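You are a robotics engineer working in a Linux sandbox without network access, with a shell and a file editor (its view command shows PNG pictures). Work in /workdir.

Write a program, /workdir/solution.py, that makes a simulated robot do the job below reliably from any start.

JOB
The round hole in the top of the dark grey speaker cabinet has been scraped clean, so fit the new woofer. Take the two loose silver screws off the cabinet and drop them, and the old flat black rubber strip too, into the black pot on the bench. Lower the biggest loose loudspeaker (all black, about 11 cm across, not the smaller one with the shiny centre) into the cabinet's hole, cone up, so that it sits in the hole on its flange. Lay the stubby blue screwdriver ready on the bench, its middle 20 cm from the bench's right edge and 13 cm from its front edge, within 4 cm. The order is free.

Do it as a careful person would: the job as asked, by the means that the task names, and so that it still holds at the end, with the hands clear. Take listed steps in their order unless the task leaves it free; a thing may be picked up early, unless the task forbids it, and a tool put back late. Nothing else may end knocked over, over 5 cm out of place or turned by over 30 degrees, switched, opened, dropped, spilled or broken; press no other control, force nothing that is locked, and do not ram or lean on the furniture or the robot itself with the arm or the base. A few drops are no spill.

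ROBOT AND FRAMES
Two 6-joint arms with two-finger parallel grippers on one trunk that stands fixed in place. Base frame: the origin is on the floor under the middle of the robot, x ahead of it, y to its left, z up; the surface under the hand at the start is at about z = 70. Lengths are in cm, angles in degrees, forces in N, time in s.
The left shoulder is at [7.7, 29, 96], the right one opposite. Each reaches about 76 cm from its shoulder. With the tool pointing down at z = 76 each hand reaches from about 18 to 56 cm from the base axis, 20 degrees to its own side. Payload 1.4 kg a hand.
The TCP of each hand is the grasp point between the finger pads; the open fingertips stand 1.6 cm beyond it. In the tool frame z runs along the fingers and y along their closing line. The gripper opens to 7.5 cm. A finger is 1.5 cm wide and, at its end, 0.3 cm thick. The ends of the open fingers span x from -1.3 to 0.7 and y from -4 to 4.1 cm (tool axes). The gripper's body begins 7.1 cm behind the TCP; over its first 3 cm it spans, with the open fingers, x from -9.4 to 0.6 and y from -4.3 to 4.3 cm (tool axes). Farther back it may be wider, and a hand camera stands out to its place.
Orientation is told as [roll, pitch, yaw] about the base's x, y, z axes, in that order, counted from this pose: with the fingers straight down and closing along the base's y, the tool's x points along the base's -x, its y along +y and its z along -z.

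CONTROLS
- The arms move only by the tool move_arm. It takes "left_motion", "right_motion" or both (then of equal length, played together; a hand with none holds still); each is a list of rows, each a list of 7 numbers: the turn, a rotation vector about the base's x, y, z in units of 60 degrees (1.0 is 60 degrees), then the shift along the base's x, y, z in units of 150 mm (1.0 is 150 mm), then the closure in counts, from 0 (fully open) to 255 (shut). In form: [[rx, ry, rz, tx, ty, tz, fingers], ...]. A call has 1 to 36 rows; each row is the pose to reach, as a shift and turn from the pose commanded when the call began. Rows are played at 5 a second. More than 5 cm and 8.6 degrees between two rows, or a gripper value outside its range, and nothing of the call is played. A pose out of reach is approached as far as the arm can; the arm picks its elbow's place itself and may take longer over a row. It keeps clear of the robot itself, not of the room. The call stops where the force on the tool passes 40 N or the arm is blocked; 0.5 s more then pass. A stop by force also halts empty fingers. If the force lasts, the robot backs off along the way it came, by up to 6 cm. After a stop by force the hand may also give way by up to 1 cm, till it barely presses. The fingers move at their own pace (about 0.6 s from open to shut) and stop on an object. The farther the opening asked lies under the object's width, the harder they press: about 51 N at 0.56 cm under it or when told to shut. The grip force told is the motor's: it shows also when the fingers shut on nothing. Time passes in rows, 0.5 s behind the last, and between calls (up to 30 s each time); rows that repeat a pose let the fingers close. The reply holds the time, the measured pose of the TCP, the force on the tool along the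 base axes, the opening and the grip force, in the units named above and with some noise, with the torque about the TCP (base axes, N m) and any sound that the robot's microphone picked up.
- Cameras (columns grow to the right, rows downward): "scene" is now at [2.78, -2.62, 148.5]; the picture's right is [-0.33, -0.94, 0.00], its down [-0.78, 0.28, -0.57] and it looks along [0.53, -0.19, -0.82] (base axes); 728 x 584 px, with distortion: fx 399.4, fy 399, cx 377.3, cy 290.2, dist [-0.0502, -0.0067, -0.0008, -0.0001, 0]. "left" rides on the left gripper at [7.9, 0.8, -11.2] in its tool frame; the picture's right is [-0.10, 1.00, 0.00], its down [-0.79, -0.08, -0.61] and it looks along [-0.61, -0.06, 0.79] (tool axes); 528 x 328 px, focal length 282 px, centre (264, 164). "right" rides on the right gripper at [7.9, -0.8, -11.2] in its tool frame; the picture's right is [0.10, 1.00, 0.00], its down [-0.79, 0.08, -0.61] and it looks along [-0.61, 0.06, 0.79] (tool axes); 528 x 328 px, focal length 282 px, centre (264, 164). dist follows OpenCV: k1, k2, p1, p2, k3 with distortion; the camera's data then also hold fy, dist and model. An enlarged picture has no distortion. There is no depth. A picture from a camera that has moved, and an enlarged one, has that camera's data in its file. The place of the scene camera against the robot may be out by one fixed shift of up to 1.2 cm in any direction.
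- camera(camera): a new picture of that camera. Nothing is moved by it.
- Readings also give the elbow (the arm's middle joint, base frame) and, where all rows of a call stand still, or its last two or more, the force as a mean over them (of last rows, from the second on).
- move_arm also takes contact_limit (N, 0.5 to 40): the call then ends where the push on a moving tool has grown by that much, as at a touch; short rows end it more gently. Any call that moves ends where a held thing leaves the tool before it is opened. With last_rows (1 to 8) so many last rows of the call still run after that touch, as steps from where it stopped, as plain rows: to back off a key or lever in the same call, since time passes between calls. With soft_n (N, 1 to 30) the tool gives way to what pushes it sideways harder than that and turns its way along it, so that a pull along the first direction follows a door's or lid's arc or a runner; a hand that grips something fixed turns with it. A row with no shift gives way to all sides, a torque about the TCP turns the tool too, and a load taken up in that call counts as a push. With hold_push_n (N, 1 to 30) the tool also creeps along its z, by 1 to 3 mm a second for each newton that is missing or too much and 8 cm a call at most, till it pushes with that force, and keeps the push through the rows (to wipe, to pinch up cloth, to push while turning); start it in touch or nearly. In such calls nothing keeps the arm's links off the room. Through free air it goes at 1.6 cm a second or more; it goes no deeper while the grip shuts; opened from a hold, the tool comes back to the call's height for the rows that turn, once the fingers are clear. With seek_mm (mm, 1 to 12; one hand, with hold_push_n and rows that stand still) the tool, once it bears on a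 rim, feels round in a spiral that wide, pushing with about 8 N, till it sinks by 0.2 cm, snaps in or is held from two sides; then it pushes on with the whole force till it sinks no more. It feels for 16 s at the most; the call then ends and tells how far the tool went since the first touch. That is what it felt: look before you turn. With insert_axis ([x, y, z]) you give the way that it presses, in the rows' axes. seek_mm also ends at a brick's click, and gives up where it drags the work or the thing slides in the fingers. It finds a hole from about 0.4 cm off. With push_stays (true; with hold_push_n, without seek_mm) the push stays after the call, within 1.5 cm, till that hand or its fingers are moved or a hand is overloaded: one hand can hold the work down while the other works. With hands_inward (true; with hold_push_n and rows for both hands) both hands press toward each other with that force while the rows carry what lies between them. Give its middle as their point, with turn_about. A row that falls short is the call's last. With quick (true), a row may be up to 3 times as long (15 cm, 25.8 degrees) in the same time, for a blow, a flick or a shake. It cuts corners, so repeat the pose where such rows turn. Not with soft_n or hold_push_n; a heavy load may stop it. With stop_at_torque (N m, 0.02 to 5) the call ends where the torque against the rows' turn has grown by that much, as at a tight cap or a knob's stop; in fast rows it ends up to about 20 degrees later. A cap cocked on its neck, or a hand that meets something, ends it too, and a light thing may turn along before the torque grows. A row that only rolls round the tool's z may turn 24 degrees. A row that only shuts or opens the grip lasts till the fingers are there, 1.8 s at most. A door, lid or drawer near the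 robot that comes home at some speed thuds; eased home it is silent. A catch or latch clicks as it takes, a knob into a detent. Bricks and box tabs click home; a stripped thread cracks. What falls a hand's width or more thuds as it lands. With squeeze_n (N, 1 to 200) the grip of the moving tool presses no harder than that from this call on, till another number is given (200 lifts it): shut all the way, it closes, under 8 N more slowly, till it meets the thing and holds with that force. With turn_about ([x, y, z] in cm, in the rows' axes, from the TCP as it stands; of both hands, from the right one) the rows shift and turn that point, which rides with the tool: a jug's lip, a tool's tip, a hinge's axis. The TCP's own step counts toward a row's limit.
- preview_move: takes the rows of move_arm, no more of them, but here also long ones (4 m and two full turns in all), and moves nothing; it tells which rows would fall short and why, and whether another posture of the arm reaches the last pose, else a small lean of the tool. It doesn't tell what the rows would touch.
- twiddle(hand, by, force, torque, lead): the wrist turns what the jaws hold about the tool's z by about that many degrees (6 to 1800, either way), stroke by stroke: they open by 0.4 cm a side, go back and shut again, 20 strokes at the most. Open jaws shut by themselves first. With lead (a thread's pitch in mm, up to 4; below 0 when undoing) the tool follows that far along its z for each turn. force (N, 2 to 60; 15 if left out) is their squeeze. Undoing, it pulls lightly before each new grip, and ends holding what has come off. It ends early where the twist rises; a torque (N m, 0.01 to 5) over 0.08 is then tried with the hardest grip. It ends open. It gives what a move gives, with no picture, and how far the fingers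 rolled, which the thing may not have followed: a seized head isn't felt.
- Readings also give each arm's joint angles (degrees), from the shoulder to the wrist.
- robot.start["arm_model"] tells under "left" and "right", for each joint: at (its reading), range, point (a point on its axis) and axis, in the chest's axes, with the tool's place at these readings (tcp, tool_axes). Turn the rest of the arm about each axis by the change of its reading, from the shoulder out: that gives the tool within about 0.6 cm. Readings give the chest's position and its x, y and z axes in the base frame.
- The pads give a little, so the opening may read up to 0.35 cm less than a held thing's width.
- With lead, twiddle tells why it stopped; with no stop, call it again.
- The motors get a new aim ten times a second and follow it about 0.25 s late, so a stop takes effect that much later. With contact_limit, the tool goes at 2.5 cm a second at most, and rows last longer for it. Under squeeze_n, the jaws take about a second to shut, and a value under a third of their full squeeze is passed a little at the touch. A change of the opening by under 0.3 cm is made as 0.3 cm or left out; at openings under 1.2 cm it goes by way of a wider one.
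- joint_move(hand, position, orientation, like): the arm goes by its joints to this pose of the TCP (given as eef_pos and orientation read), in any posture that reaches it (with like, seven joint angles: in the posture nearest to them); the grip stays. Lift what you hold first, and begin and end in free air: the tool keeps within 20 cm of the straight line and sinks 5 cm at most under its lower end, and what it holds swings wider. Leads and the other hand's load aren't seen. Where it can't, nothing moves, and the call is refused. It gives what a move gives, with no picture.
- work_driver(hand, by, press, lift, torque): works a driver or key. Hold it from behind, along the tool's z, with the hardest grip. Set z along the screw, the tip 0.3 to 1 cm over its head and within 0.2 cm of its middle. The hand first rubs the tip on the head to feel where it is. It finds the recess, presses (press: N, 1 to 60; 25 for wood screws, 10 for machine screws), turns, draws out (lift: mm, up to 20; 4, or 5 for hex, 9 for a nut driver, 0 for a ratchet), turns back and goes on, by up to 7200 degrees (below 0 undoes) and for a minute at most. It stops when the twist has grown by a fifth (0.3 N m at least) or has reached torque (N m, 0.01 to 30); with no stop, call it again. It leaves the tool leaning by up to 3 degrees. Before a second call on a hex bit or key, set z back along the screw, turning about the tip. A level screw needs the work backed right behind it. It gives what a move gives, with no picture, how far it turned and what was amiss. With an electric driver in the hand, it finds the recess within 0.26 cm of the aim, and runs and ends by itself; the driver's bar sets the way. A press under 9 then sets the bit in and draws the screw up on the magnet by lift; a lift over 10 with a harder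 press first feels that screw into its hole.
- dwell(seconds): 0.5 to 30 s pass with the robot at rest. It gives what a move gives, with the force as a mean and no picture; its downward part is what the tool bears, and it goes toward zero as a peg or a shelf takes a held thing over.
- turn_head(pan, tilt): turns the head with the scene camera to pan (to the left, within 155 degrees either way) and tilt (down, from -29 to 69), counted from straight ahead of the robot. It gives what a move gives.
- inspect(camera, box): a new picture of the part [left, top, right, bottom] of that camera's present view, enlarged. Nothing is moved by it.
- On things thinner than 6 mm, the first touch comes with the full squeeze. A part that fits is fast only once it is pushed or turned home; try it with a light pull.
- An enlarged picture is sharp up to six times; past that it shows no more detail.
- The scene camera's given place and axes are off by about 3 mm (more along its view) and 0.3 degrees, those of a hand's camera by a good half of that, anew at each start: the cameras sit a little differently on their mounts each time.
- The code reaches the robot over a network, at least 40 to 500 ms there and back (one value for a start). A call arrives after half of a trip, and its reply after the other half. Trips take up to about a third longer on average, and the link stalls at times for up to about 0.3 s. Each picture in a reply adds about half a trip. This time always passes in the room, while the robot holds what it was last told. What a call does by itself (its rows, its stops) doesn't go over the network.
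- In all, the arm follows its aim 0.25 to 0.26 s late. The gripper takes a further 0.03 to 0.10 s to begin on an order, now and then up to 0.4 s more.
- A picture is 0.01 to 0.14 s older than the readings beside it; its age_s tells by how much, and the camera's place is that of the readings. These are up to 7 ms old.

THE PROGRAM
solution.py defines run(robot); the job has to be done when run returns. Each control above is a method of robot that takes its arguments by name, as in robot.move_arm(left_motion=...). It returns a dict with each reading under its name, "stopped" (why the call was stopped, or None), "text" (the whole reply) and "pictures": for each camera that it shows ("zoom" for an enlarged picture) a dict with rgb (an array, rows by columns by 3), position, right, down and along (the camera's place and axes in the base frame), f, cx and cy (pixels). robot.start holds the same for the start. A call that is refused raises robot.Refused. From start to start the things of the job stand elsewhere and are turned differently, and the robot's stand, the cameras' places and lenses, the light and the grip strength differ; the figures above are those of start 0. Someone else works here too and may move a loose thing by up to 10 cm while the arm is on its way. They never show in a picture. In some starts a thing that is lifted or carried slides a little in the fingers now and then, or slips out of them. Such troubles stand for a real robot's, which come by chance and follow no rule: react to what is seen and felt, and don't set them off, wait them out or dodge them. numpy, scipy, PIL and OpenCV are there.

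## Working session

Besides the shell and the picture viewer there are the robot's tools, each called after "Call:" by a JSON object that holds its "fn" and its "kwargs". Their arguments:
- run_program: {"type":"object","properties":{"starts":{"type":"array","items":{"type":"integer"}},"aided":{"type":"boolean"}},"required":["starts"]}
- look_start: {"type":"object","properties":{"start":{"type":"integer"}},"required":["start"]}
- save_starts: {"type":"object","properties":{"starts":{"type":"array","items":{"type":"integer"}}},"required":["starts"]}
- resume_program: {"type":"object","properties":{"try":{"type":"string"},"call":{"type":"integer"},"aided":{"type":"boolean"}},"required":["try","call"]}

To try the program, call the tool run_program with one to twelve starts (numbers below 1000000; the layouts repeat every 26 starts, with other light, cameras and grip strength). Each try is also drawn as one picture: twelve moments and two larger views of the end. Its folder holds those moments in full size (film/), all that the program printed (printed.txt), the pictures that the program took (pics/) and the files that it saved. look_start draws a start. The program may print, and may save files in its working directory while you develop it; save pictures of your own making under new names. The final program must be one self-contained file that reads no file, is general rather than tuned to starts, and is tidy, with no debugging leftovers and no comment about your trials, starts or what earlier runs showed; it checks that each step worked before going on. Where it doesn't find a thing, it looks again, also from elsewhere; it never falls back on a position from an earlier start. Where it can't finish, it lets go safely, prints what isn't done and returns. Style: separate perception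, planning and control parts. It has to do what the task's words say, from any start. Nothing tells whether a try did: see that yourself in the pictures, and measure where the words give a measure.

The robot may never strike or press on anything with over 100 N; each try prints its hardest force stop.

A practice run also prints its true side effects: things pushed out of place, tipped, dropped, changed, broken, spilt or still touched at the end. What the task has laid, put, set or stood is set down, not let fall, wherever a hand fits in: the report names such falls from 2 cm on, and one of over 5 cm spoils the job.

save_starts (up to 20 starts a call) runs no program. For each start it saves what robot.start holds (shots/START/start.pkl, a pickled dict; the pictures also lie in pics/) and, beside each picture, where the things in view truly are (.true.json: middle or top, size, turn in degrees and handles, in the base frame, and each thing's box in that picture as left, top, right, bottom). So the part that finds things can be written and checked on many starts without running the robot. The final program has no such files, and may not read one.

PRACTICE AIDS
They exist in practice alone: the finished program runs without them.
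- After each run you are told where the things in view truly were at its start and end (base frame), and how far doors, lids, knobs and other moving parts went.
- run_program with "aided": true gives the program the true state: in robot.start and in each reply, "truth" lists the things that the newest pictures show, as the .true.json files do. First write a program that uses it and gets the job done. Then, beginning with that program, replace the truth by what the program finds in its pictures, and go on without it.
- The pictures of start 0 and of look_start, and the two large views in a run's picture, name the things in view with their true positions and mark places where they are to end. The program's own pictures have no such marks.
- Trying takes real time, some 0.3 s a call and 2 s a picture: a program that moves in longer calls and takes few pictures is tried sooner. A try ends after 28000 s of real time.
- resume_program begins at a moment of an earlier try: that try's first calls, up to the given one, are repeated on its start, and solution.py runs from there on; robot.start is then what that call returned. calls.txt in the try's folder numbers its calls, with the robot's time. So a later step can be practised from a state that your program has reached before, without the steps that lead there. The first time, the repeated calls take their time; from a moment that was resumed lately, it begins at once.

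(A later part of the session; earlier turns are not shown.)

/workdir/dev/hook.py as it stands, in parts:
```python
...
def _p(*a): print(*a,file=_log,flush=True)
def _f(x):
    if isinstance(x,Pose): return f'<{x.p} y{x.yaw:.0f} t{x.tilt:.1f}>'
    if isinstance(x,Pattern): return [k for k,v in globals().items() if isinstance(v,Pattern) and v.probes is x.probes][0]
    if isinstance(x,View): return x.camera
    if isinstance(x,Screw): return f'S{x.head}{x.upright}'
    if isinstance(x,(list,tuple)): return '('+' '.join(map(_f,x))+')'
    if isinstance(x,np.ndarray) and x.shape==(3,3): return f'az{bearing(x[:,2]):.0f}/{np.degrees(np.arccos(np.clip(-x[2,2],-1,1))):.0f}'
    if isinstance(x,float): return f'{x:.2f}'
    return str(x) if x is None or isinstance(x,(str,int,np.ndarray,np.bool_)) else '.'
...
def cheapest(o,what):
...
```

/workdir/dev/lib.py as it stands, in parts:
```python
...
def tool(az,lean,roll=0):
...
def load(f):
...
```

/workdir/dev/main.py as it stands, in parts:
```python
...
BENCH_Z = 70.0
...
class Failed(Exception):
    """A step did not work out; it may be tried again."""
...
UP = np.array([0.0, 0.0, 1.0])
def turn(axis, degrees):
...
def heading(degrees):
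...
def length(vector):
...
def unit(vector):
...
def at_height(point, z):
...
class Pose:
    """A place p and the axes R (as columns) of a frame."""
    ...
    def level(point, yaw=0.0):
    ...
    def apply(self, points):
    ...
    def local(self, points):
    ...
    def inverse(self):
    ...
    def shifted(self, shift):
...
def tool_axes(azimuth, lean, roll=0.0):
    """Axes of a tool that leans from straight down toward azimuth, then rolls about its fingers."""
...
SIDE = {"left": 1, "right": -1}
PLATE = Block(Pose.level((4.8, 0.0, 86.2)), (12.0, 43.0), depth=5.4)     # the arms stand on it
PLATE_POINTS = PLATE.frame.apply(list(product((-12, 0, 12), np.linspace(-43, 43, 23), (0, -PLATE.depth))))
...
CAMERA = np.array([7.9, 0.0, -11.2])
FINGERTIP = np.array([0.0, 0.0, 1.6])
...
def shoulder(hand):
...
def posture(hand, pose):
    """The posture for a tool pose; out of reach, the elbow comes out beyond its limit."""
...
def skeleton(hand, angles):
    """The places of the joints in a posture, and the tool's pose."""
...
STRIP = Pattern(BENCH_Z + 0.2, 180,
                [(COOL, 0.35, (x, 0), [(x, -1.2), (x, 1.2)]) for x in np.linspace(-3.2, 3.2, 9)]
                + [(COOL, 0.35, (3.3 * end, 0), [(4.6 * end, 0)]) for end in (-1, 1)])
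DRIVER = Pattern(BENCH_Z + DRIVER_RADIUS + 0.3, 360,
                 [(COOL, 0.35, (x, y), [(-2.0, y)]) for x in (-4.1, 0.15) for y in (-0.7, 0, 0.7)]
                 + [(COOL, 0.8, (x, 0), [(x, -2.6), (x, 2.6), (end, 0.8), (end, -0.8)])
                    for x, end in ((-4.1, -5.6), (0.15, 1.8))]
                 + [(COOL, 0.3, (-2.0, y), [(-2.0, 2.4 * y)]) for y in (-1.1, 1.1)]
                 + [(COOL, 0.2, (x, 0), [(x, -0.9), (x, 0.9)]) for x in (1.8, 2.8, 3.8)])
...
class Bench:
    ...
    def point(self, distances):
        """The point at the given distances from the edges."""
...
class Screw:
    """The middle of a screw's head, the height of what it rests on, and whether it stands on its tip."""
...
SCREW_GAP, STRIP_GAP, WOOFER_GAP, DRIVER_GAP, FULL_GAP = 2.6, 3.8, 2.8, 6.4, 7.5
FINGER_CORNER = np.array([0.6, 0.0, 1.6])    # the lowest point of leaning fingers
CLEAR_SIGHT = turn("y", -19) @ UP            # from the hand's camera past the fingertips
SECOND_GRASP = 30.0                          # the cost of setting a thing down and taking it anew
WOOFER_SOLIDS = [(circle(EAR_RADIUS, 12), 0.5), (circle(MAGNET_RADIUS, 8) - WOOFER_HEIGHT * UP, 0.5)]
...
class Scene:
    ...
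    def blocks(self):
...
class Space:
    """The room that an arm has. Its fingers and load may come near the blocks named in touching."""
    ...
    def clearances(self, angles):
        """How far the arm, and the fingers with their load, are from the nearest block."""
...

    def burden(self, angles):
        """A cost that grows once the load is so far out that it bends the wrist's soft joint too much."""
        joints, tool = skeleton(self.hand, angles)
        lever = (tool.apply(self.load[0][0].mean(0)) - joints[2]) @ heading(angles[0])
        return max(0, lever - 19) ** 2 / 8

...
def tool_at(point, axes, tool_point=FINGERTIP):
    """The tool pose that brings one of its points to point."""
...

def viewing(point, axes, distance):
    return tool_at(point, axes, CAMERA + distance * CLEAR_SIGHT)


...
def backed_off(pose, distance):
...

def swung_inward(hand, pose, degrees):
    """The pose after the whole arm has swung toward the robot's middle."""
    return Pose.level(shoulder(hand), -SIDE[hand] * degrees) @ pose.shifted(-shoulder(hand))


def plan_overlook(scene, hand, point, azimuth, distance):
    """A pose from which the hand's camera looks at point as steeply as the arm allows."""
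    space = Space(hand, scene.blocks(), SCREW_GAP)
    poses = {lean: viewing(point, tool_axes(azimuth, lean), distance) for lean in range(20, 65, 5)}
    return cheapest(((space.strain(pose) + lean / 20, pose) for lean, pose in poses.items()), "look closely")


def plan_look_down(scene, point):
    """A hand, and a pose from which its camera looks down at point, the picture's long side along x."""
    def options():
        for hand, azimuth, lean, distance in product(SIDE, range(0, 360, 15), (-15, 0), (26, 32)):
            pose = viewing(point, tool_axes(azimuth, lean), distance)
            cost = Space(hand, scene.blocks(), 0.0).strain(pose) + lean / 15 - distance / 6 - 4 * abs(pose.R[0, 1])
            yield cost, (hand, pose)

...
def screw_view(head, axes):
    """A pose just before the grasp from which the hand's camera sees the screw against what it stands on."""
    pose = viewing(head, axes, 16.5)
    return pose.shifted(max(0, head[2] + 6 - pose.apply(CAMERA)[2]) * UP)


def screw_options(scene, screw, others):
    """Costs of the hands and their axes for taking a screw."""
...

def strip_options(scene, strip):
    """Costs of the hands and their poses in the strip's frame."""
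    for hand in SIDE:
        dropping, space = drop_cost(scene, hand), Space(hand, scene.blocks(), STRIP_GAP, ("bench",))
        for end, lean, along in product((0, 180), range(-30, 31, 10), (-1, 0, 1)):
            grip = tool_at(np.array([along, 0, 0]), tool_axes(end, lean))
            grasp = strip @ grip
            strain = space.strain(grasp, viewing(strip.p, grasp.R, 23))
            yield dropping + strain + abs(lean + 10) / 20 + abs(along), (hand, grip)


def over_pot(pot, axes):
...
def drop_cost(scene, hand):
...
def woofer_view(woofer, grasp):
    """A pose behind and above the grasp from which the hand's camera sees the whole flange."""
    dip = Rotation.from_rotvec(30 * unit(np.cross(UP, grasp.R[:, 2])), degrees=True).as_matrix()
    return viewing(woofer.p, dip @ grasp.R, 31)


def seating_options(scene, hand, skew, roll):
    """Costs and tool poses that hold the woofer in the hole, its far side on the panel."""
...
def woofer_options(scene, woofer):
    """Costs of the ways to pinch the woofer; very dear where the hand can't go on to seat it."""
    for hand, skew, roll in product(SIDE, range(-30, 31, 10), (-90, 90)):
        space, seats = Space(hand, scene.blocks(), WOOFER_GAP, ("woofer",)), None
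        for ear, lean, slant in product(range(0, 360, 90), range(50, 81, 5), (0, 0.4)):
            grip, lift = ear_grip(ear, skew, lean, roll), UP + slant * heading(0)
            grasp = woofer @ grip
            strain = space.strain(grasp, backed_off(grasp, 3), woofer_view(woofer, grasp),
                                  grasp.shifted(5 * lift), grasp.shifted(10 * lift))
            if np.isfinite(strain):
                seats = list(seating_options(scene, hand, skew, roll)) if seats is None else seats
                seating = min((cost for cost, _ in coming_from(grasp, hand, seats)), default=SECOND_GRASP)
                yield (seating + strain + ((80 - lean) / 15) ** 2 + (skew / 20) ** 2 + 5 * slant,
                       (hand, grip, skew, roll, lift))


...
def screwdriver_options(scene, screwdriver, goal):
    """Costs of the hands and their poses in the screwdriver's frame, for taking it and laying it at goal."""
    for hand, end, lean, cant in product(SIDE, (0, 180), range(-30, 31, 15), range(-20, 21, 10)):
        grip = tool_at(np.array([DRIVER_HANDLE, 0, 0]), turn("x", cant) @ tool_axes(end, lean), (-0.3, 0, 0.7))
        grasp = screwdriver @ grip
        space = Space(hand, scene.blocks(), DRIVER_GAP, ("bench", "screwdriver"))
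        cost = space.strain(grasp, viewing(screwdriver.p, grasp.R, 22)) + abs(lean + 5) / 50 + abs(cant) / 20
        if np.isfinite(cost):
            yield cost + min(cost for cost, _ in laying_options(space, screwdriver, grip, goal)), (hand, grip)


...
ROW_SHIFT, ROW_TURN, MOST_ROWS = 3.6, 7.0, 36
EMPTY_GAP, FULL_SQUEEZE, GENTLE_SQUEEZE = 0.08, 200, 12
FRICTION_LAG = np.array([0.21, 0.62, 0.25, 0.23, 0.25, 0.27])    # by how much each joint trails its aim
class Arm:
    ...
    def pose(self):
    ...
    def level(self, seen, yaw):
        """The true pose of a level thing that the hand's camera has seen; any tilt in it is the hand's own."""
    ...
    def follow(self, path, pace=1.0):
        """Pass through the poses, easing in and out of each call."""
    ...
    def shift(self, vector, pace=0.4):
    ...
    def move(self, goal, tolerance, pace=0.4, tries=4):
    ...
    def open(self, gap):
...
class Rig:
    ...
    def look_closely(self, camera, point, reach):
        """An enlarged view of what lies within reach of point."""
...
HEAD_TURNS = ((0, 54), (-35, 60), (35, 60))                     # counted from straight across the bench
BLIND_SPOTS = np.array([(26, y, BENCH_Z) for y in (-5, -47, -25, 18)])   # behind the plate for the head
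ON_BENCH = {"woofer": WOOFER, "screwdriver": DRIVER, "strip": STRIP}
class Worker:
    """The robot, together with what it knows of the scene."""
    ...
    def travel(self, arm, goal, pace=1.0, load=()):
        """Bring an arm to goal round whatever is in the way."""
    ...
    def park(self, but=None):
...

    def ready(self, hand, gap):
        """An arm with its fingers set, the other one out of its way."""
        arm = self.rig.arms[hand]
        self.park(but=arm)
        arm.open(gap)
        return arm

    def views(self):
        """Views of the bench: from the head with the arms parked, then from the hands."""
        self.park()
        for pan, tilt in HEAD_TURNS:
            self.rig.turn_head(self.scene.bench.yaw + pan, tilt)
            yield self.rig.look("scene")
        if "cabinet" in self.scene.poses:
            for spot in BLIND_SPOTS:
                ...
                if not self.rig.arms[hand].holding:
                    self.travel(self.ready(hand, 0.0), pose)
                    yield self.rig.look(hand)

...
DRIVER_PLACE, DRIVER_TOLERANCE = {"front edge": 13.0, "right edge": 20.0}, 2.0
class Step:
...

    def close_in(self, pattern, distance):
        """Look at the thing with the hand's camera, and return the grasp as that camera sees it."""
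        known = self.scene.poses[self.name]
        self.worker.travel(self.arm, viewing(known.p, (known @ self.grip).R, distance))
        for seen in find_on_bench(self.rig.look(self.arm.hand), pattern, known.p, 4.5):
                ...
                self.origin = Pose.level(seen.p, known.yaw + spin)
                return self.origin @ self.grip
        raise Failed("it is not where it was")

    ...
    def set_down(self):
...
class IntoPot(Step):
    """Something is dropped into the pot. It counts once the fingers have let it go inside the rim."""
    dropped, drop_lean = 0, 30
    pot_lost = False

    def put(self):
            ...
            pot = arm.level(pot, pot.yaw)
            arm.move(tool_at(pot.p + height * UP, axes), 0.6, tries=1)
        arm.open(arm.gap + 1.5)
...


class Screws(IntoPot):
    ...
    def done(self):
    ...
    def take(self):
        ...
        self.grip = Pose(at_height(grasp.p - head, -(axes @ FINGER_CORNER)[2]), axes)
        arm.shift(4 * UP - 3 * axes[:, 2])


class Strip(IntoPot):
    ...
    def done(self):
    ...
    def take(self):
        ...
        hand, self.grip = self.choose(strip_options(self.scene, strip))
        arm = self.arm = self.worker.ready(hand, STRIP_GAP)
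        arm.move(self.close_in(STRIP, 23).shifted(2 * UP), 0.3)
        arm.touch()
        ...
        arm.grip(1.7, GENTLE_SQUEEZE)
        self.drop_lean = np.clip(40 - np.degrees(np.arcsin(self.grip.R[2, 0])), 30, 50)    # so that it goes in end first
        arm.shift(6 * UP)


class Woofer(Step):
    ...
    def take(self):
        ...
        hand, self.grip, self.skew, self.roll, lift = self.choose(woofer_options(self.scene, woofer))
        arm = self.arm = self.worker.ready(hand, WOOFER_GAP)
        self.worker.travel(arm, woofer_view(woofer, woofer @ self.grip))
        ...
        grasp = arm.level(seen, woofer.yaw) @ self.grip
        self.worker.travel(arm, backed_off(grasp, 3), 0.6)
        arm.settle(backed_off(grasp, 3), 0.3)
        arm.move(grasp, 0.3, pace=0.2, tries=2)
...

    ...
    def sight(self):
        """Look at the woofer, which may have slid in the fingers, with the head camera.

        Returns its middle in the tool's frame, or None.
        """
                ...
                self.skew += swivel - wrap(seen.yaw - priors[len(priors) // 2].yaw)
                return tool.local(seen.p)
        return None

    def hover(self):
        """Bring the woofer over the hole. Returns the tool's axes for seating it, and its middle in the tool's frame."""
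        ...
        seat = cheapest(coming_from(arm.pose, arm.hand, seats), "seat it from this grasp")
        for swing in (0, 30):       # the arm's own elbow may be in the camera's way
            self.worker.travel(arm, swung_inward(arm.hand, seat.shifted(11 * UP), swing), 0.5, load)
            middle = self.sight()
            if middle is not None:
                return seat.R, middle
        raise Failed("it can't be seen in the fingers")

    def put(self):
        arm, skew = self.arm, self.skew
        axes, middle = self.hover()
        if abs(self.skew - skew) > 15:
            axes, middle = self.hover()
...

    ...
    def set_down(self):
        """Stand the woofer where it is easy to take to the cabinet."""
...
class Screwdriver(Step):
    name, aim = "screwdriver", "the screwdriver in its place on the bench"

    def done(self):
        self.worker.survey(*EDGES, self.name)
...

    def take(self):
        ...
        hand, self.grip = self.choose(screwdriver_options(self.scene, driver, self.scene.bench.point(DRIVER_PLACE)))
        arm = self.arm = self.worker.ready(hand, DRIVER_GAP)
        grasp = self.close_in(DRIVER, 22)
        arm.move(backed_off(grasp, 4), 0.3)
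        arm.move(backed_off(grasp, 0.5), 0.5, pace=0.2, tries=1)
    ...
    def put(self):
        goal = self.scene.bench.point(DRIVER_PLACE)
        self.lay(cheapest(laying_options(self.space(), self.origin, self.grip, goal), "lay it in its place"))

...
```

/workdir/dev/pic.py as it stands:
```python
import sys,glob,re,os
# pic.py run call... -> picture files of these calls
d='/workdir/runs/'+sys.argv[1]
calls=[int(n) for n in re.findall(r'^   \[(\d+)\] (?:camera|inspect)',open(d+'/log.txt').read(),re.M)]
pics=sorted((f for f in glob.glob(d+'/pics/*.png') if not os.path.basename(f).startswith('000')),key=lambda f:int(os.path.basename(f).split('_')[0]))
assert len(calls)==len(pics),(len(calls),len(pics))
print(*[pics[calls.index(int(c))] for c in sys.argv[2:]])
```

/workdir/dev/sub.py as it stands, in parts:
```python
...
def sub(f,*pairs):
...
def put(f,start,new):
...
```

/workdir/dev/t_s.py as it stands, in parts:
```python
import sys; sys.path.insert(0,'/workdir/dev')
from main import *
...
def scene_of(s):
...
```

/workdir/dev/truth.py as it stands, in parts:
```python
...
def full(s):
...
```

```bash
cd /workdir; cat > /tmp/e.py <<'P'
import sys; sys.path.insert(0,'/workdir/dev')
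from sub import *
sub(3,("""CLEAR_SIGHT = turn("y", -19) @ UP            # from the hand's camera past the fingertips
""","""PAST_FINGERS, BETWEEN_FINGERS = 19, 27       # lines of sight of the hand's camera, from the tool's z
"""),
("""def viewing(point, axes, distance):
    return tool_at(point, axes, CAMERA + distance * CLEAR_SIGHT)""","""def viewing(point, axes, distance, sight=BETWEEN_FINGERS):
    return tool_at(point, axes, CAMERA + distance * turn("y", -sight) @ UP)"""),
("viewing(point, tool_axes(azimuth, lean), distance) for lean","viewing(point, tool_axes(azimuth, lean), distance, PAST_FINGERS) for lean"),
("viewing(head, axes, 16.5)","viewing(head, axes, 16.5, PAST_FINGERS)"),
("""            cost = Space(hand, scene.blocks(), 0.0).strain(pose) + lean / 15 - distance / 6 - 4 * abs(pose.R[0, 1])
""","""            cost = Space(hand, scene.blocks(), FULL_GAP).strain(pose) + lean / 15 - distance / 6 - 2 * abs(pose.R[0, 1])
"""),
("""    def burden(self""",'''    def taking(self, view, *poses):
        """The strain of a look with the fingers wide open, or of the poses that follow, whichever is more."""
        strain = self.strain(*poses)
        return max(strain, replace(self, gap=FULL_GAP).strain(view)) if np.isfinite(strain) else strain

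    def burden(self'''),
("space.strain(grasp, viewing(strip.p, grasp.R, 23))","space.taking(viewing(strip.p, grasp.R, CLOSE_VIEW), grasp)"),
("""space.strain(grasp, backed_off(grasp, 3), woofer_view(woofer, grasp),""","""space.taking(woofer_view(woofer, grasp), grasp, backed_off(grasp, 3),"""),
("space.strain(grasp, viewing(screwdriver.p, grasp.R, 22))","space.taking(viewing(screwdriver.p, grasp.R, CLOSE_VIEW), grasp)"),
("SECOND_GRASP = 30.0 ","CLOSE_VIEW = 23.0                            # from the hand's camera to a small thing on the bench\nSECOND_GRASP = 30.0 "),
("viewing(woofer.p, dip @ grasp.R, 31)","viewing(woofer.p, dip @ grasp.R, 30, 25)"))
sub(5,("self.ready(hand, 0.0)","self.ready(hand)"),("def ready(self, hand, gap):","def ready(self, hand, gap=FULL_GAP):"),("(-5, -47, -25, 18)","(-3, -45, -24, 18)"))
sub(6,("ready(hand, STRIP_GAP)","ready(hand)"),("ready(hand, DRIVER_GAP)","ready(hand)"),("ready(hand, WOOFER_GAP)","ready(hand)"),
("close_in(STRIP, 23)","close_in(STRIP, STRIP_GAP)"),
("""        grasp = self.close_in(DRIVER, 22)
""","""        grasp = self.close_in(DRIVER, DRIVER_GAP)
        self.offset = self.origin.p - driver.p
"""),
("def close_in(self, pattern, distance):","def close_in(self, pattern, gap):"),("(known @ self.grip).R, distance))","(known @ self.grip).R, CLOSE_VIEW))"),
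("""                return self.origin @ self.grip
""","""                self.arm.open(gap)
                return self.origin @ self.grip
"""),
("""        self.worker.travel(arm, backed_off(grasp, 3), 0.6)
""","""        arm.open(WOOFER_GAP)
        self.worker.travel(arm, backed_off(grasp, 3), 0.6)
"""),
("""in its place on the bench"
""","""in its place on the bench"
    offset = None       # from where the survey saw the screwdriver to where the hand found it
"""),
("        goal = self.scene.bench.point(DRIVER_PLACE)\n","        goal = self.scene.bench.point(DRIVER_PLACE) + self.offset\n"))
sub('/workdir/dev/hook.py',("    if isinstance(x,(list,tuple)): return","    if isinstance(x,list) and len(x)>6: return _f(x[len(x)//2])\n    if isinstance(x,(list,tuple)): return"))
P
python3 /tmp/e.py; ONLY="Strip, Woofer, Screwdriver" bash dev/build.sh dev/hook.py; cat > dev/t_all.py <<'P'
import os,sys; os.environ['OMP_NUM_THREADS']='1'; sys.path.insert(0,'/workdir/dev')
from t_s import *
from multiprocessing import Pool
def f(s):
    if not full(s)['pot']: return ''
    F,sc=scene_of(s); b=lambda o:min(o,key=lambda x:x[0],default=(np.inf,'-'))
    S=[Screw(at_height(p,88.2),86.9,True) for p in F['screws']]
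    r=[b(screw_options(sc,S[1],S[:1])),b(strip_options(sc,Pose.level(*F['strip']))),b(woofer_options(sc,sc.poses['woofer']))]
    del sc.poses['woofer']; r.append(b(screwdriver_options(sc,sc.poses['screwdriver'],F['goal'])))
    w=r[2][1]
    return f'{s}:'+' '.join(f'{w[0][0]}{c:.0f}' for c,w in r)+(f' W{180-w[1].tilt:.0f}/{w[2]}' if len(w)>1 else '')
if __name__=='__main__': print(' | '.join(Pool().map(f,range(26))))
P
time python3 dev/t_all.py
```

```text
0:l10 l7 l9 r4 W60/20 | 1:l9 l7 l7 r4 W65/0 | 2:r8 r6 l39 r10 W80/-30 | 3:l10 l7 l5 r4 W70/10 | 4:l11 l6 l10 r4 W60/10 | 5:l11 l6 l6 r4 W70/-10 | 6:l10 l10 l8 r4 W65/-20 | 7:l9 r38 l9 r4 W55/10 | 8:l10 l6 l5 r4 W70/0 | 9:l10 l8 l10 r4 W60/20 | 10:l11 l6 l7 r4 W65/20 | 11:l10 l9 l7 r4 W70/20 | 12:l11 l7 r7 r4 W70/20 | 13:l11 l6 l7 r4 W65/-10 | 14:l10 l6 l7 r4 W70/20 | 15:l11 l7 l8 r4 W60/-20 | 16:l9 l8 r12 r4 W55/20 | 17:l11 l8 l10 r4 W75/30 | 18:l11 l7 l5 r4 W70/0 | 19:l11 l9 l9 r4 W55/0 | 20:l10 l8 l7 r4 W60/0 | 21:l10 l6 l6 r4 W70/-10 |  | 23:l10 l6 r11 r4 W55/0 | 24:l11 l6 l8 r4 W60/10 | 25:l10 l6 l8 r4 W60/10
real	2m25.673s
user	4m34.110s
sys	0m0.179s
```

```bash
cd /workdir; cat > /tmp/e.py <<'P'
import sys; sys.path.insert(0,'/workdir/dev')
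from sub import *
put(3,"def strip_options",'''
def strip_options(scene, strip):
    """Costs of the hands and their poses in the strip's frame. Shutting fingers turn a skew strip straight."""
    for hand in SIDE:
        dropping, space = drop_cost(scene, hand), Space(hand, scene.blocks(), STRIP_GAP, ("bench",))
        for end, skew, lean, along in product((0, 180), (-30, 0, 30), range(-30, 31, 10), (-2, 0, 2)):
            grip = tool_at(np.array([along, 0, 0]), tool_axes(end + skew, lean))
            grasp = strip @ grip
            strain = space.taking(viewing(strip.p, grasp.R, CLOSE_VIEW), grasp)
            yield dropping + strain + abs(lean + 10) / 20 + abs(along) + abs(skew) / 12, (hand, grip)
''')
sub(6,("    dropped, drop_lean = 0, 30\n","    dropped = 0\n    drop_lean, drop_point = 30, FINGERTIP\n"),
("arm.move(tool_at(pot.p + height * UP, axes), 0.6","arm.move(tool_at(pot.p + height * UP, axes, self.drop_point), 0.6"),
("""    # so that it goes in end first
""","""    # so that it goes in end first
        self.drop_point = (FINGERTIP + self.grip.inverse().p) / 2
"""))
P
python3 /tmp/e.py; ONLY="Strip, Woofer, Screwdriver" bash dev/build.sh dev/hook.py; cd dev; python3 - <<'P'
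from t_s import *
import time
F,sc=scene_of(7); t=time.time(); st=Pose.level(*F['strip'])
for c,(h,g) in sorted(strip_options(sc,st),key=lambda o:o[0])[:4]:
    G=st@g; S=Space(h,sc.blocks(),3.8,('bench',)); V=viewing(st.p,G.R,23)
    print(round(c,1),h,g.apply(FINGERTIP),round(g.yaw),round(180-g.tilt),S.clearances(posture(h,G)),replace(S,gap=7.5).clearances(posture(h,V)),posture(h,G),posture(h,V))
print(time.time()-t,F['strip'])
P
```

```text
12.0 left [2. 0. 0.] 150 10 [1.4 2. ] [2.7 1.4] [-43.9  44.  113.8  32.2  -0.7  -3.8] [-46.1  26.4 119.8  43.7  -1.1  -6. ]
13.0 right [2. 0. 0.] 150 10 [1.4 2. ] [2.7 1.4] [56.2 56.8 85.6 36.5  9.9 96.3] [ 60.2  45.5  86.1  46.6   9.8 100.4]
13.9 right [2. 0. 0.] 0 20 [1.  2.1] [4.4 2.6] [  63.2   60.6   73.7   51.6   19.1 -107.9] [  59.6   56.4   66.4   64.5   18.7 -111.6]
14.3 right [2. 0. 0.] -30 30 [1.9 2.4] [4.8 3.6] [ 59.1  55.3  86.5  32.9  29.6 -79.6] [ 53.6  46.3  89.4  42.2  29.9 -85.9]
0.5554177761077881 (array([22.7, 11.7, 70.1]), -10.0)
```

Call:
{"fn": "run_program", "kwargs": {"starts": [54,59,61,74,75], "aided": true}}

```text
start 54: the program ran to its end; ended at 1078 s after 395 calls; force stops 0; side effects: none; picture: runs/026_start54/film.png
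truly, at the start (base frame, cm): black rubber strip middle [31.9, -1.7, 70.1], turned 88.0 degrees; black pot top [52.3, -16.0, 70.4], turned 13.0 degrees; old screw middle [45.5, -41.0, 87.6], turned -135.0 degrees; new four-inch woofer middle [27.7, -22.8, 72.4], turned 159.0 degrees; round woofer hole top [42.5, -47.7, 82.3], turned -99.0 degrees; stubby screwdriver middle [19.1, -38.5, 71.6], turned -93.0 degrees; repair bench top top [68.1, -11.8, 70.0], turned -135.0 degrees; subwoofer cabinet middle [44.8, -48.1, 80.8], turned -99.0 degrees; pink repair ticket middle [39.0, -37.3, 70.1], its own corners [[42.4, -35.6, 70.0], [36.4, -34.6, 70.0], [35.7, -39.1, 70.0], [41.6, -40.0, 70.0]], 100% lying open; red speaker wire middle [54.0, -39.2, 72.3]; black speaker wire middle [54.3, -38.9, 72.4]; black flat screwdriver middle [39.4, -64.3, 72.9], turned -128.0 degrees; low black pot middle [52.3, -16.0, 74.3], turned 13.0 degrees; terminal tag middle [62.3, -24.5, 75.1], turned -85.0 degrees
truly, at the end (base frame, cm): black rubber strip middle [52.7, -16.2, 70.5], turned 16.0 degrees; new four-inch woofer middle [42.2, -47.4, 84.8], turned 136.0 degrees; stubby screwdriver middle [19.1, -38.5, 71.6], turned -93.0 degrees; repair bench top top [68.1, -11.8, 70.0], turned -135.0 degrees; subwoofer cabinet middle [44.8, -48.1, 80.8], turned -99.0 degrees; black flat screwdriver middle [39.4, -64.3, 72.9], turned -128.0 degrees; pink repair ticket middle [39.0, -37.3, 70.1], its own corners [[42.4, -35.6, 70.0], [36.4, -34.6, 70.0], [35.7, -39.1, 70.0], [41.6, -40.0, 70.0]], 100% lying open
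truly, parts that move: right bench drawer slides from 0 (shut) to 280 (open) mm: 0 at the start, 0 to 0 on the way, 0 at the end; radio volume knob turns from 0 (shut) to 270 (open) degrees: 0 at the start, 0 to 0 on the way, 0 at the end; radio tuning knob turns from 0 (shut) to 270 (open) degrees: 0 at the start, 0 to 0 on the way, 0 at the end; radio tone knob turns from 0 (shut) to 270 (open) degrees: 0 at the start, 0 to 0 on the way, 0 at the end; radio mode slider slides from 0 (shut) to 12 (open) mm: 0 at the start, 0 to 0 on the way, 0 at the end; iron socket switch turns from -12 (shut) to 12 (open) degrees: -12 at the start, -12 to -12 on the way, -12 at the end
woofer: no way to seat it from this grasp
woofer: no way to seat it from this grasp
woofer: no way to seat it from this grasp
woofer: it can't be seen in the fingers
woofer: it can't be seen in the fingers
woofer: it can't be seen in the fingers
screwdriver: can't find the screwdriver
screwdriver: can't find the screwdriver
screwdriver: can't find the screwdriver
screwdriver: can't find the screwdriver
screwdriver: can't find the screwdriver
screwdriver: can't find the screwdriver
screwdriver: can't find the screwdriver
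screwdriver: can't find the screwdriver
screwdriver: can't find the screwdriver
screwdriver: can't find the screwdriver
Not done: the screwdriver in its place on the bench

start 59: the program ran to its end; ended at 311 s after 134 calls; force stops 0; side effects: none; picture: runs/026_start59/film.png
truly, at the start (base frame, cm): black rubber strip middle [22.7, 11.7, 70.1], turned -10.0 degrees; black pot top [37.7, 17.5, 70.4], turned 36.0 degrees; new four-inch woofer middle [28.0, -6.1, 72.4], turned -91.0 degrees; round woofer hole top [58.8, -8.7, 82.3], turned -54.0 degrees; stubby screwdriver middle [38.5, -18.1, 71.6], turned -27.0 degrees; repair bench top top [51.5, 34.8, 70.0], turned -90.0 degrees; low black pot middle [37.7, 17.5, 74.3], turned 36.0 degrees; pink repair ticket middle [49.0, -3.8, 70.1], its own corners [[50.1, -0.2, 70.0], [45.3, -3.8, 70.0], [47.9, -7.4, 70.0], [52.7, -3.9, 70.0]], 100% lying open; subwoofer cabinet middle [60.7, -7.3, 80.8], turned -54.0 degrees; terminal tag middle [56.4, 21.8, 75.1], turned -40.0 degrees; amplifier board middle [55.6, 29.7, 76.6], turned -90.0 degrees; three-inch woofer middle [59.9, 24.4, 76.7], turned -78.0 degrees; black speaker wire middle [60.9, 5.8, 72.4]; short cream wire middle [60.9, 20.1, 75.1], turned -90.0 degrees
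truly, at the end (base frame, cm): black rubber strip middle [38.9, 17.2, 72.7], turned -19.0 degrees; black pot top [37.7, 17.5, 70.4], turned 36.0 degrees; new four-inch woofer middle [58.9, -8.2, 84.8], turned -28.0 degrees; stubby screwdriver middle [29.6, -7.9, 71.6], turned -54.0 degrees; repair bench top top [51.5, 34.8, 70.0], turned -90.0 degrees
truly, parts that move: radio volume knob turns from 0 (shut) to 270 (open) degrees: 0 at the start, 0 to 0 on the way, 0 at the end; right bench drawer slides from 0 (shut) to 280 (open) mm: 0 at the start, 0 to 0 on the way, 0 at the end; radio tuning knob turns from 0 (shut) to 270 (open) degrees: 0 at the start, 0 to 0 on the way, 0 at the end; radio tone knob turns from 0 (shut) to 270 (open) degrees: 0 at the start, 0 to 0 on the way, 0 at the end
strip: it slipped out of the fingers

start 61: the program ran to its end; ended at 274 s after 131 calls; force stops 0; side effects: none; picture: runs/026_start61/film.png
truly, at the start (base frame, cm): black rubber strip middle [37.2, 11.3, 70.1], turned -154.0 degrees; black pot top [46.6, 21.3, 70.4], turned -173.0 degrees; new four-inch woofer middle [37.1, -3.2, 72.4], turned -176.0 degrees; round woofer hole top [63.8, -8.7, 82.3], turned -54.0 degrees; stubby screwdriver middle [39.7, -17.4, 71.6], turned 99.0 degrees; repair bench top top [56.5, 34.8, 70.0], turned -90.0 degrees; low black pot middle [46.6, 21.3, 74.3], turned -173.0 degrees; terminal tag middle [61.4, 21.8, 75.1], turned -40.0 degrees; pink repair ticket middle [54.0, -3.8, 70.1], its own corners [[55.1, -0.2, 70.0], [50.3, -3.8, 70.0], [52.9, -7.4, 70.0], [57.7, -3.9, 70.0]], 100% lying open; amplifier board middle [60.6, 29.7, 76.6], turned -90.0 degrees; right bench drawer middle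 [37.5, 18.0, 59.7], slid to 0.0 (shut 0.0, open 28.0); three-inch woofer middle [64.9, 24.4, 76.7], turned -78.0 degrees; subwoofer cabinet middle [65.7, -7.3, 80.8], turned -54.0 degrees; radio volume knob middle [59.1, 41.0, 80.6], turned to 0.0 degrees (shut 0.0, open 270.0)
truly, at the end (base frame, cm): black rubber strip middle [47.9, 21.3, 72.8], turned -2.0 degrees; old screw middle [65.7, 0.2, 87.6], turned -90.0 degrees; old screw middle [61.7, -2.7, 87.3], turned 49.0 degrees; new four-inch woofer middle [64.0, -8.9, 85.1], turned -114.0 degrees; stubby screwdriver middle [35.3, -6.9, 71.6], turned 98.0 degrees; repair bench top top [56.5, 34.8, 70.0], turned -90.0 degrees
truly, parts that move: right bench drawer slides from 0 (shut) to 280 (open) mm: 0 at the start, 0 to 0 on the way, 0 at the end; radio volume knob turns from 0 (shut) to 270 (open) degrees: 0 at the start, 0 to 0 on the way, 0 at the end; radio tuning knob turns from 0 (shut) to 270 (open) degrees: 0 at the start, 0 to 0 on the way, 0 at the end; radio tone knob turns from 0 (shut) to 270 (open) degrees: 0 at the start, 0 to 0 on the way, 0 at the end; radio mode slider slides from 0 (shut) to 12 (open) mm: 0 at the start, 0 to 0 on the way, 0 at the end; iron socket switch turns from -12 (shut) to 12 (open) degrees: -12 at the start, -12 to -12 on the way, -12 at the end

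start 74: the program ran to its end; ended at 297 s after 127 calls; force stops 0; side effects: none; picture: runs/026_start74/film.png
truly, at the start (base frame, cm): black rubber strip middle [38.1, 24.4, 70.1], turned -167.0 degrees; new four-inch woofer middle [32.0, -8.0, 72.4], turned -152.0 degrees; round woofer hole top [68.8, -8.7, 82.3], turned -54.0 degrees; stubby screwdriver middle [47.1, -17.6, 71.6], turned 162.0 degrees; repair bench top top [61.5, 34.8, 70.0], turned -90.0 degrees; low black pot middle [53.3, 22.3, 74.3], turned -138.0 degrees; iron socket switch middle [27.2, -10.0, 61.1], turned to -12.0 degrees (shut -12.0, open 12.0); pink repair ticket middle [59.0, -3.8, 70.1], its own corners [[60.1, -0.2, 70.0], [55.3, -3.8, 70.0], [57.9, -7.4, 70.0], [62.7, -3.9, 70.0]], 100% lying open; right bench drawer middle [42.5, 18.0, 59.7], slid to 0.0 (shut 0.0, open 28.0)
truly, at the end (base frame, cm): black rubber strip middle [53.6, 21.7, 70.5], turned 177.0 degrees; old screw middle [67.0, -2.1, 87.1], turned -100.0 degrees; new four-inch woofer middle [68.3, -8.8, 84.8], turned -119.0 degrees; stubby screwdriver middle [39.0, -7.6, 71.6], turned 166.0 degrees; repair bench top top [61.5, 34.8, 70.0], turned -90.0 degrees
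truly, parts that move: iron socket switch turns from -12 (shut) to 12 (open) degrees: -12 at the start, -12 to -12 on the way, -12 at the end; right bench drawer slides from 0 (shut) to 280 (open) mm: 0 at the start, 0 to 0 on the way, 0 at the end; radio volume knob turns from 0 (shut) to 270 (open) degrees: 0 at the start, 0 to 0 on the way, 0 at the end; radio tuning knob turns from 0 (shut) to 270 (open) degrees: 0 at the start, 0 to 0 on the way, 0 at the end; radio tone knob turns from 0 (shut) to 270 (open) degrees: 0 at the start, 0 to 0 on the way, 0 at the end; left bench drawer slides from 0 (shut) to 280 (open) mm: 0 at the start, 0 to 0 on the way, 0 at the end
strip: it slipped out of the fingers
woofer: the fingers shut to 0.0 cm

start 75: the program ran to its end; ended at 298 s after 127 calls; force stops 0; side effects: none; picture: runs/026_start75/film.png
truly, at the start (base frame, cm): black rubber strip middle [27.0, 7.0, 70.1], turned 60.0 degrees; new four-inch woofer middle [41.3, -2.9, 72.4], turned 145.0 degrees; round woofer hole top [63.8, -8.7, 82.3], turned -54.0 degrees; stubby screwdriver middle [42.7, -18.4, 71.6], turned 133.0 degrees; repair bench top top [56.5, 34.8, 70.0], turned -90.0 degrees; low black pot middle [48.9, 14.0, 74.3], turned -116.0 degrees; terminal tag middle [61.4, 21.8, 75.1], turned -40.0 degrees; pink repair ticket middle [54.0, -3.8, 70.1], its own corners [[55.1, -0.2, 70.0], [50.3, -3.8, 70.0], [52.9, -7.4, 70.0], [57.7, -3.9, 70.0]], 100% lying open; amplifier board middle [60.6, 29.7, 76.6], turned -90.0 degrees; subwoofer cabinet middle [65.7, -7.3, 80.8], turned -54.0 degrees; three-inch woofer middle [64.9, 24.4, 76.7], turned -78.0 degrees; radio volume knob middle [59.1, 41.0, 80.6], turned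 to 0.0 degrees (shut 0.0, open 270.0)
truly, at the end (base frame, cm): black rubber strip middle [49.2, 13.7, 70.5], turned -26.0 degrees; new four-inch woofer middle [63.4, -8.7, 84.8], turned 56.0 degrees; stubby screwdriver middle [32.8, -7.1, 71.6], turned 131.0 degrees; repair bench top top [56.5, 34.8, 70.0], turned -90.0 degrees
truly, parts that move: radio volume knob turns from 0 (shut) to 270 (open) degrees: 0 at the start, 0 to 0 on the way, 0 at the end; iron socket switch turns from -12 (shut) to 12 (open) degrees: -12 at the start, -12 to -12 on the way, -12 at the end; right bench drawer slides from 0 (shut) to 280 (open) mm: 0 at the start, 0 to 0 on the way, 0 at the end; radio tone knob turns from 0 (shut) to 270 (open) degrees: 0 at the start, 0 to 0 on the way, 0 at the end; radio tuning knob turns from 0 (shut) to 270 (open) degrees: 0 at the start, 0 to 0 on the way, 0 at the end
```

```bash
cd /workdir; python3 dev/rep.py 026
```

```text
54 L2 395 tWWW true goal [ 22.5 -25.6] est [ 1.  -0.6] hole [ 42.5 -47.7]
59 L7 134 ttWD true goal [29.  -7.2] est [ 0.1 -0.4] hole [58.8 -8.7]
61 L9 131 tWD true goal [34.  -7.2] est [0.4 1.2] hole [63.8 -8.7]
74 L22 127 ttWWD true goal [39.  -7.2] est [-0.9  0.1] hole [68.8 -8.7]
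75 L23 127 tWD true goal [34.  -7.2] est [-0.1 -0.3] hole [63.8 -8.7]
```

```bash
cd /workdir; for s in 59 74; do grep -B9 -m1 "slipped" runs/026_start$s/log.txt | sed 's/  */ /g' | cut -c1-150; grep -m2 "TRUE black rub" runs/026_start$s/log.txt; done; grep -h -A1 "squeeze_n" runs/02[56]_*/log.txt | grep -A1 "gap 1.[12].*squeeze" | grep -o "gap [0-9.]*" | tr '\n' ' '; grep -m1 "TRUE new" runs/026_start74/log.txt; awk '/Screwdriver.done/{f=1} f' runs/026_start54/log.txt | grep -A6 "camera [lr]" | grep "camera\|bench DRIVER\|confirm.*DRIVER" | head -7 | sed 's/  */ /g'| cut -c1-100; grep -m1 -B16 "can't be seen" runs/026_start54/log.txt | grep "\] [lri]" | sed 's/  */ /g'
```

```text
 [11] camera left
 find_on_bench STRIP -> 1 (<[22.6 10.68 70.2 ] y169 t0.0>) [0.99]
 [12] l 2r [0. 0. 0.] -> [22.49 12.09 79.44] az141/10 F [0.0, 1.0, 1.0] gap 3.79 
 [13] l 10r [ 2.28 -2.08 -5.87] -> [24.6 10.2 73.72] az138/10 F [-1.3, 2.7, 1.6] gap 3.79 
 [14] l 14r [0. 0. 0.] -> [24.66 10.13 71.65] az138/11 F [-1.6, 1.5, 8.5] gap 3.79 hold_push_n insert_axis
 [15] l 2r [0. 0. 0.] -> [24.66 10.03 71.65] az138/11 F [-0.5, 1.4, 7.0] gap 1.88 
 [16] l 14r [0. 0. 0.] -> [24.68 10.02 71.63] az138/11 F [-0.8, 0.1, 9.5] gap 1.88 hold_push_n insert_axis
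 [17] l 4r [0. 0. 0.] -> [24.63 10.05 71.65] az138/11 F [-1.2, 1.0, 8.8] gap 1.6 squeeze_n
 [18] l 9r [ 0.13 -0.13 6.59] -> [24.63 10.14 76.45] az138/10 F [0.2, 1.5, -1.6] gap 0.0 
 !! Worker.Strip.take it slipped out of the fingers
       TRUE black rubber strip [22.7, 11.9, 70.1] -25.0 0
       TRUE black rubber strip [35.6, 18.5, 84.8] -20.0 51
 find_on_bench STRIP -> 1 (<[36.93 24.53 70.2 ] y18 t0.0>) [0.99]
 [12] l 2r [0. 0. 0.] -> [32.87 23.03 78.65] az17/10 F [-0.8, 0.8, 0.8] gap 3.81 
 [13] l 9r [ 4.05 1.49 -5. ] -> [36.45 24.61 73.62] az18/10 F [-3.3, -1.5, 1.2] gap 3.81 
 [14] l 3r [ 0.13 -0.19 0.17] -> [36.79 24.37 73.77] az17/10 F [0.1, 0.9, 1.4] gap 3.81 
 [15] l 14r [0. 0. 0.] -> [36.92 24.39 71.43] az17/10 F [-2.1, 0.7, 8.6] gap 3.81 hold_push_n insert_axis
 [16] l 2r [0. 0. 0.] -> [36.81 24.86 71.38] az24/11 F [-3.1, 1.4, 10.0] gap 1.83 
 [17] l 14r [0. 0. 0.] -> [36.81 24.86 71.38] az24/11 F [-2.9, 2.1, 9.4] gap 1.83 hold_push_n insert_axis
 [18] l 4r [0. 0. 0.] -> [36.84 24.86 71.38] az24/11 F [-3.1, 0.1, 9.5] gap 1.32 squeeze_n
 [19] l 9r [ 0.48 -0.08 6.59] -> [37.17 24.63 73.17] az19/11 F [-0.1, 0.1, 0.7] gap 0.0 stopped in row 5 (left hand): the held thing left the tool; th
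 !! Worker.Strip.take it slipped out of the fingers
       TRUE black rubber strip [38.1, 25.5, 70.1] -156.0 0
       TRUE black rubber strip [47.9, 22.6, 86.9] 165.0 40
gap 1.19 gap 1.19 gap 1.22 gap 1.19 gap 1.16 gap 1.16 gap 1.14 gap 1.14 gap 1.21 gap 1.21 gap 1.18 gap 1.18 gap 1.25 gap 1.16 gap 1.15 gap 1.13 gap 1.14 gap 1.14 gap 1.25 gap 1.86 gap 1.25 gap 1.86 gap 1.17 gap 1.17 gap 1.17 gap 1.18        TRUE new four-inch woofer [40.8, -5.3, 72.4] -149.0 0
 [128] camera right
 find_on_bench DRIVER -> 0 () []
 [131] camera right
 find_on_bench DRIVER -> 0 () []
 [134] camera right
 [142] camera left
 find_on_bench DRIVER -> 0 () []
 [64] r 36r [ 5.3 -41.39 15.28] -> [ 43.2 -41.32 100.78] az-86/79 F [-3.7, -1.2, -6.0] gap 0.17 
 [65] inspect scene
 [66] r 20r [ 0.69 19.86 -0.41] -> [ 44. -21.72 100.01] az-54/78 F [1.0, -0.7, -3.3] gap 0.17 
 [67] inspect scene
```

```bash
cd /workdir; python3 dev/mont.py /tmp/m.png 3 500 0.7 $(python3 dev/pic.py 026_start54 131 134 67); grep -m1 -A14 "\[67\]" runs/026_start54/log.txt | sed 's/  */ /g' | cut -c1-110 | head -5; grep -m1 -A10 "\[134\]" runs/026_start54/log.txt | sed 's/  */ /g' | cut -c1-110
```

```text
 [67] inspect scene
 TRUE new four-inch woofer [46.4, -26.8, 97.2] 151.0 11
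 fit_woofer (scene <[ 46.3 -27.67 98.43] y105 t15.9>) -> None
 fit_woofer (scene <[ 49.14 -25.79 98.44] y142 t15.9>) -> None
 fit_woofer (scene <[ 42.94 -27.63 98.97] y70 t15.9>) -> None
 [134] camera right
 find_ring (right HOLE 5.50 <[45. 0. 70.] y0 t0.0> 60) -> None
 find_on_bench WOOFER -> 1 (<[ 49.66 -18.72 74.8 ] y0 t0.0>) [0.58]
 [135] inspect right
 find_on_bench WOOFER -> 1 (<[ 49.64 -18.68 74.8 ] y0 t0.0>) [0.59]
 fit_woofer (right <[ 49.64 -18.68 74.8 ] y0 t0.0> 3.00) -> None
 confirm (right WOOFER [ 49.66 -18.72 74.8 ]) -> None
 find_on_bench DRIVER -> 1 (<[ 16.48 -33.74 71.95] y1 t0.0>) [0.63]
 [136] inspect right
 find_on_bench DRIVER -> 0 () []
 confirm (right DRIVER [ 16.48 -33.74 71.95]) -> None
```

View /tmp/m.png

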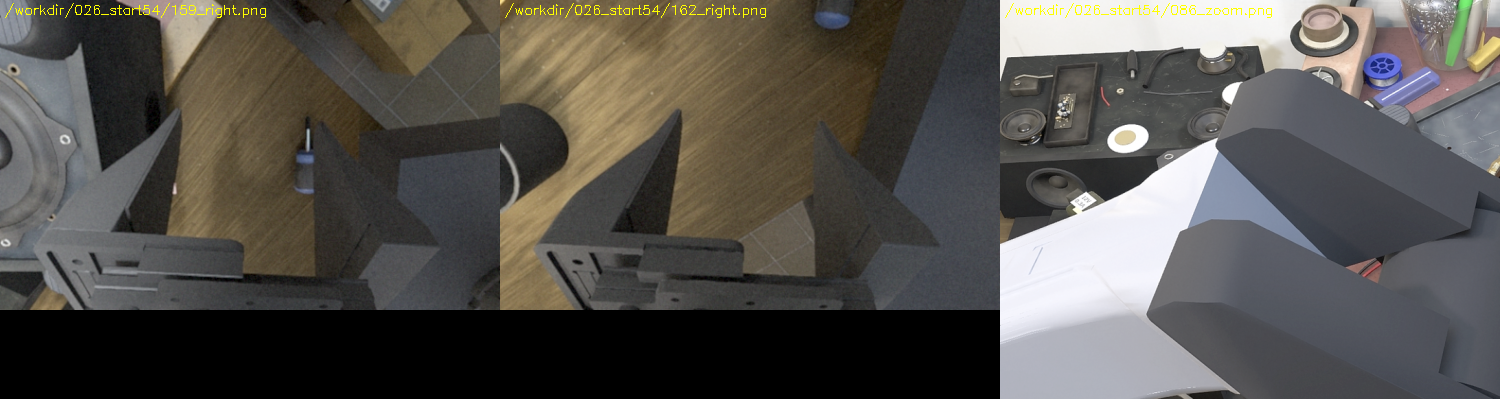

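```bash
cd /workdir; cat > /tmp/e.py <<'P'
import sys; sys.path.insert(0,'/workdir/dev')
from sub import *
sub(4,("0.08, 200, 12","0.08, 200, 30"))
sub(1,("PLATE = Block","EYE = np.array([3.0, 0.0, 148.0])\nPLATE = Block"))
put(3,"def swung_inward",'''
def plan_showing(scene, hand, pose, load):
    """The pose with the whole arm swung just so far that it does not hide its load from the head."""
    def options():
        for swing in range(-20, 81, 10):
            swung = Pose.level(shoulder(hand), -SIDE[hand] * swing) @ pose.shifted(-shoulder(hand))
            joints, _ = skeleton(hand, posture(hand, swung))
            forearm = np.vstack([np.linspace(joints[1], joints[2], 8), joints[3]]) - EYE
            sights = unit(swung.apply(load[0][0]) - EYE)
            hidden = np.mean(length(np.cross(forearm[:, None], sights)).min(0) < 6)
            yield Space(hand, scene.blocks(), 0.0, load=load).strain(swung) + abs(swing) / 10 + 50 * hidden, swung

    return cheapest(options(), "show it to the camera")
''')
sub(5,("""BLIND_SPOTS = np.array([(26, y, BENCH_Z) for y in (-3, -45, -24, 18)])   # behind the plate for the head
""","""BLIND_SPOTS = np.array([(x, y + aside, BENCH_Z) for x, aside in ((26, 0), (22, 10))
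                        for y in (-3, -45, -24, 18)])           # where the plate is in the head's way
"""))
sub(6,("""        for swing in (0, 30):       # the arm's own elbow may be in the camera's way
            self.worker.travel(arm, swung_inward(arm.hand, seat.shifted(11 * UP), swing), 0.5, load)
            middle = self.sight()
            if middle is not None:
                return seat.R, middle
        raise Failed("it can't be seen in the fingers")
""","""        self.worker.travel(arm, plan_showing(self.scene, arm.hand, seat.shifted(11 * UP), load), 0.5, load)
        middle = self.sight()
        if length(arm.pose.p - seat.p) > 15:
            self.worker.travel(arm, seat.shifted(11 * UP), 0.5, load)
        return seat.R, middle
"""),
("""        Returns its middle in the tool's frame, or None.""","""        Returns its middle in the tool's frame."""),
("""                return tool.local(seen.p)
        return None
""","""                return tool.local(seen.p)
        raise Failed("it can't be seen in the fingers")
"""),
("""        axes, middle = self.hover()
        if abs""","""        if not any(seating_options(self.scene, arm.hand, skew, self.roll)):
            self.set_down()
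            return
        axes, middle = self.hover()
        if abs"""),
("""        arm.shift(4 * UP - 3 * axes[:, 2])
""","""        lifted = arm.pose.shifted(5 * UP)
        arm.follow([lifted, lifted.shifted(-10 * heading(self.scene.bench.yaw))], 0.6)     # away from the hole
"""))
P
python3 /tmp/e.py; cat > dev/x1.py <<'P'
def _run(robot):
    w=Worker(robot); S=Screws(w); rig=w.rig
    def truths(): return [np.array(t['centre']) for t in rig.readings['truth'] if t['name']=='old screw']
    rng=np.random.default_rng(int(abs(robot.start['left_eef_pos'][0]*1000+robot.start['right_eef_pos'][1]*100)))
    for k in range(2):
        S.done(); S.loose=[s for s in S.loose if s.upright and w.scene.poses['cabinet'].local(s.head)[0]<7.5]; S.take(); arm=S.arm; cab=w.scene.poses['cabinet']
        if k==0:
            arm.move(tool_at(cab.apply((8.5,2.5,4)),arm.pose.R),.5); arm.move(tool_at(cab.apply((8.5,2.5,1.5)),arm.pose.R),.5); arm.open(2.5); arm.shift(6*UP); w.park()
            rig.look_closely('scene',cab.p,13); _p('DATA cab',truths())
            w.travel(arm,plan_overlook(w.scene,arm.hand,cab.apply((4,2,0)),-25,28)); rig.look_closely(arm.hand,cab.p,11); _p('DATA cabhand',truths())
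        else:
            arm.shift(np.array([-8,4,-rng.uniform(0,12)])); arm.open(2.5); w.park()
            p=at_height(cab.p+(-18,12,0),70); rig.look_closely('scene',p,14); T=[t for t in truths() if t[2]<76]; _p('DATA bench',T)
            if T:
                h,pose=plan_look_down(w.scene,T[0]); w.travel(w.ready(h),pose); rig.look_closely(h,T[0],5); _p('DATA benchhand',truths())
P
bash dev/build.sh dev/hook.py dev/x1.py; ls runs/025_start61/pics | wc -l;  python3 dev/mont.py /tmp/m.png 3 500 0.5 $(for s in 54 57 60 61 68 69; do python3 dev/pic.py 025_start$s $(awk '/Strip.take/{f=1} f&&/IntoPot.put/{g=1} g&&/camera [lr]/{print; n++; if(n==2)exit}' runs/025_start$s/log.txt | tail -1 | grep -o "[0-9]*"); done)
```

```text
338
```

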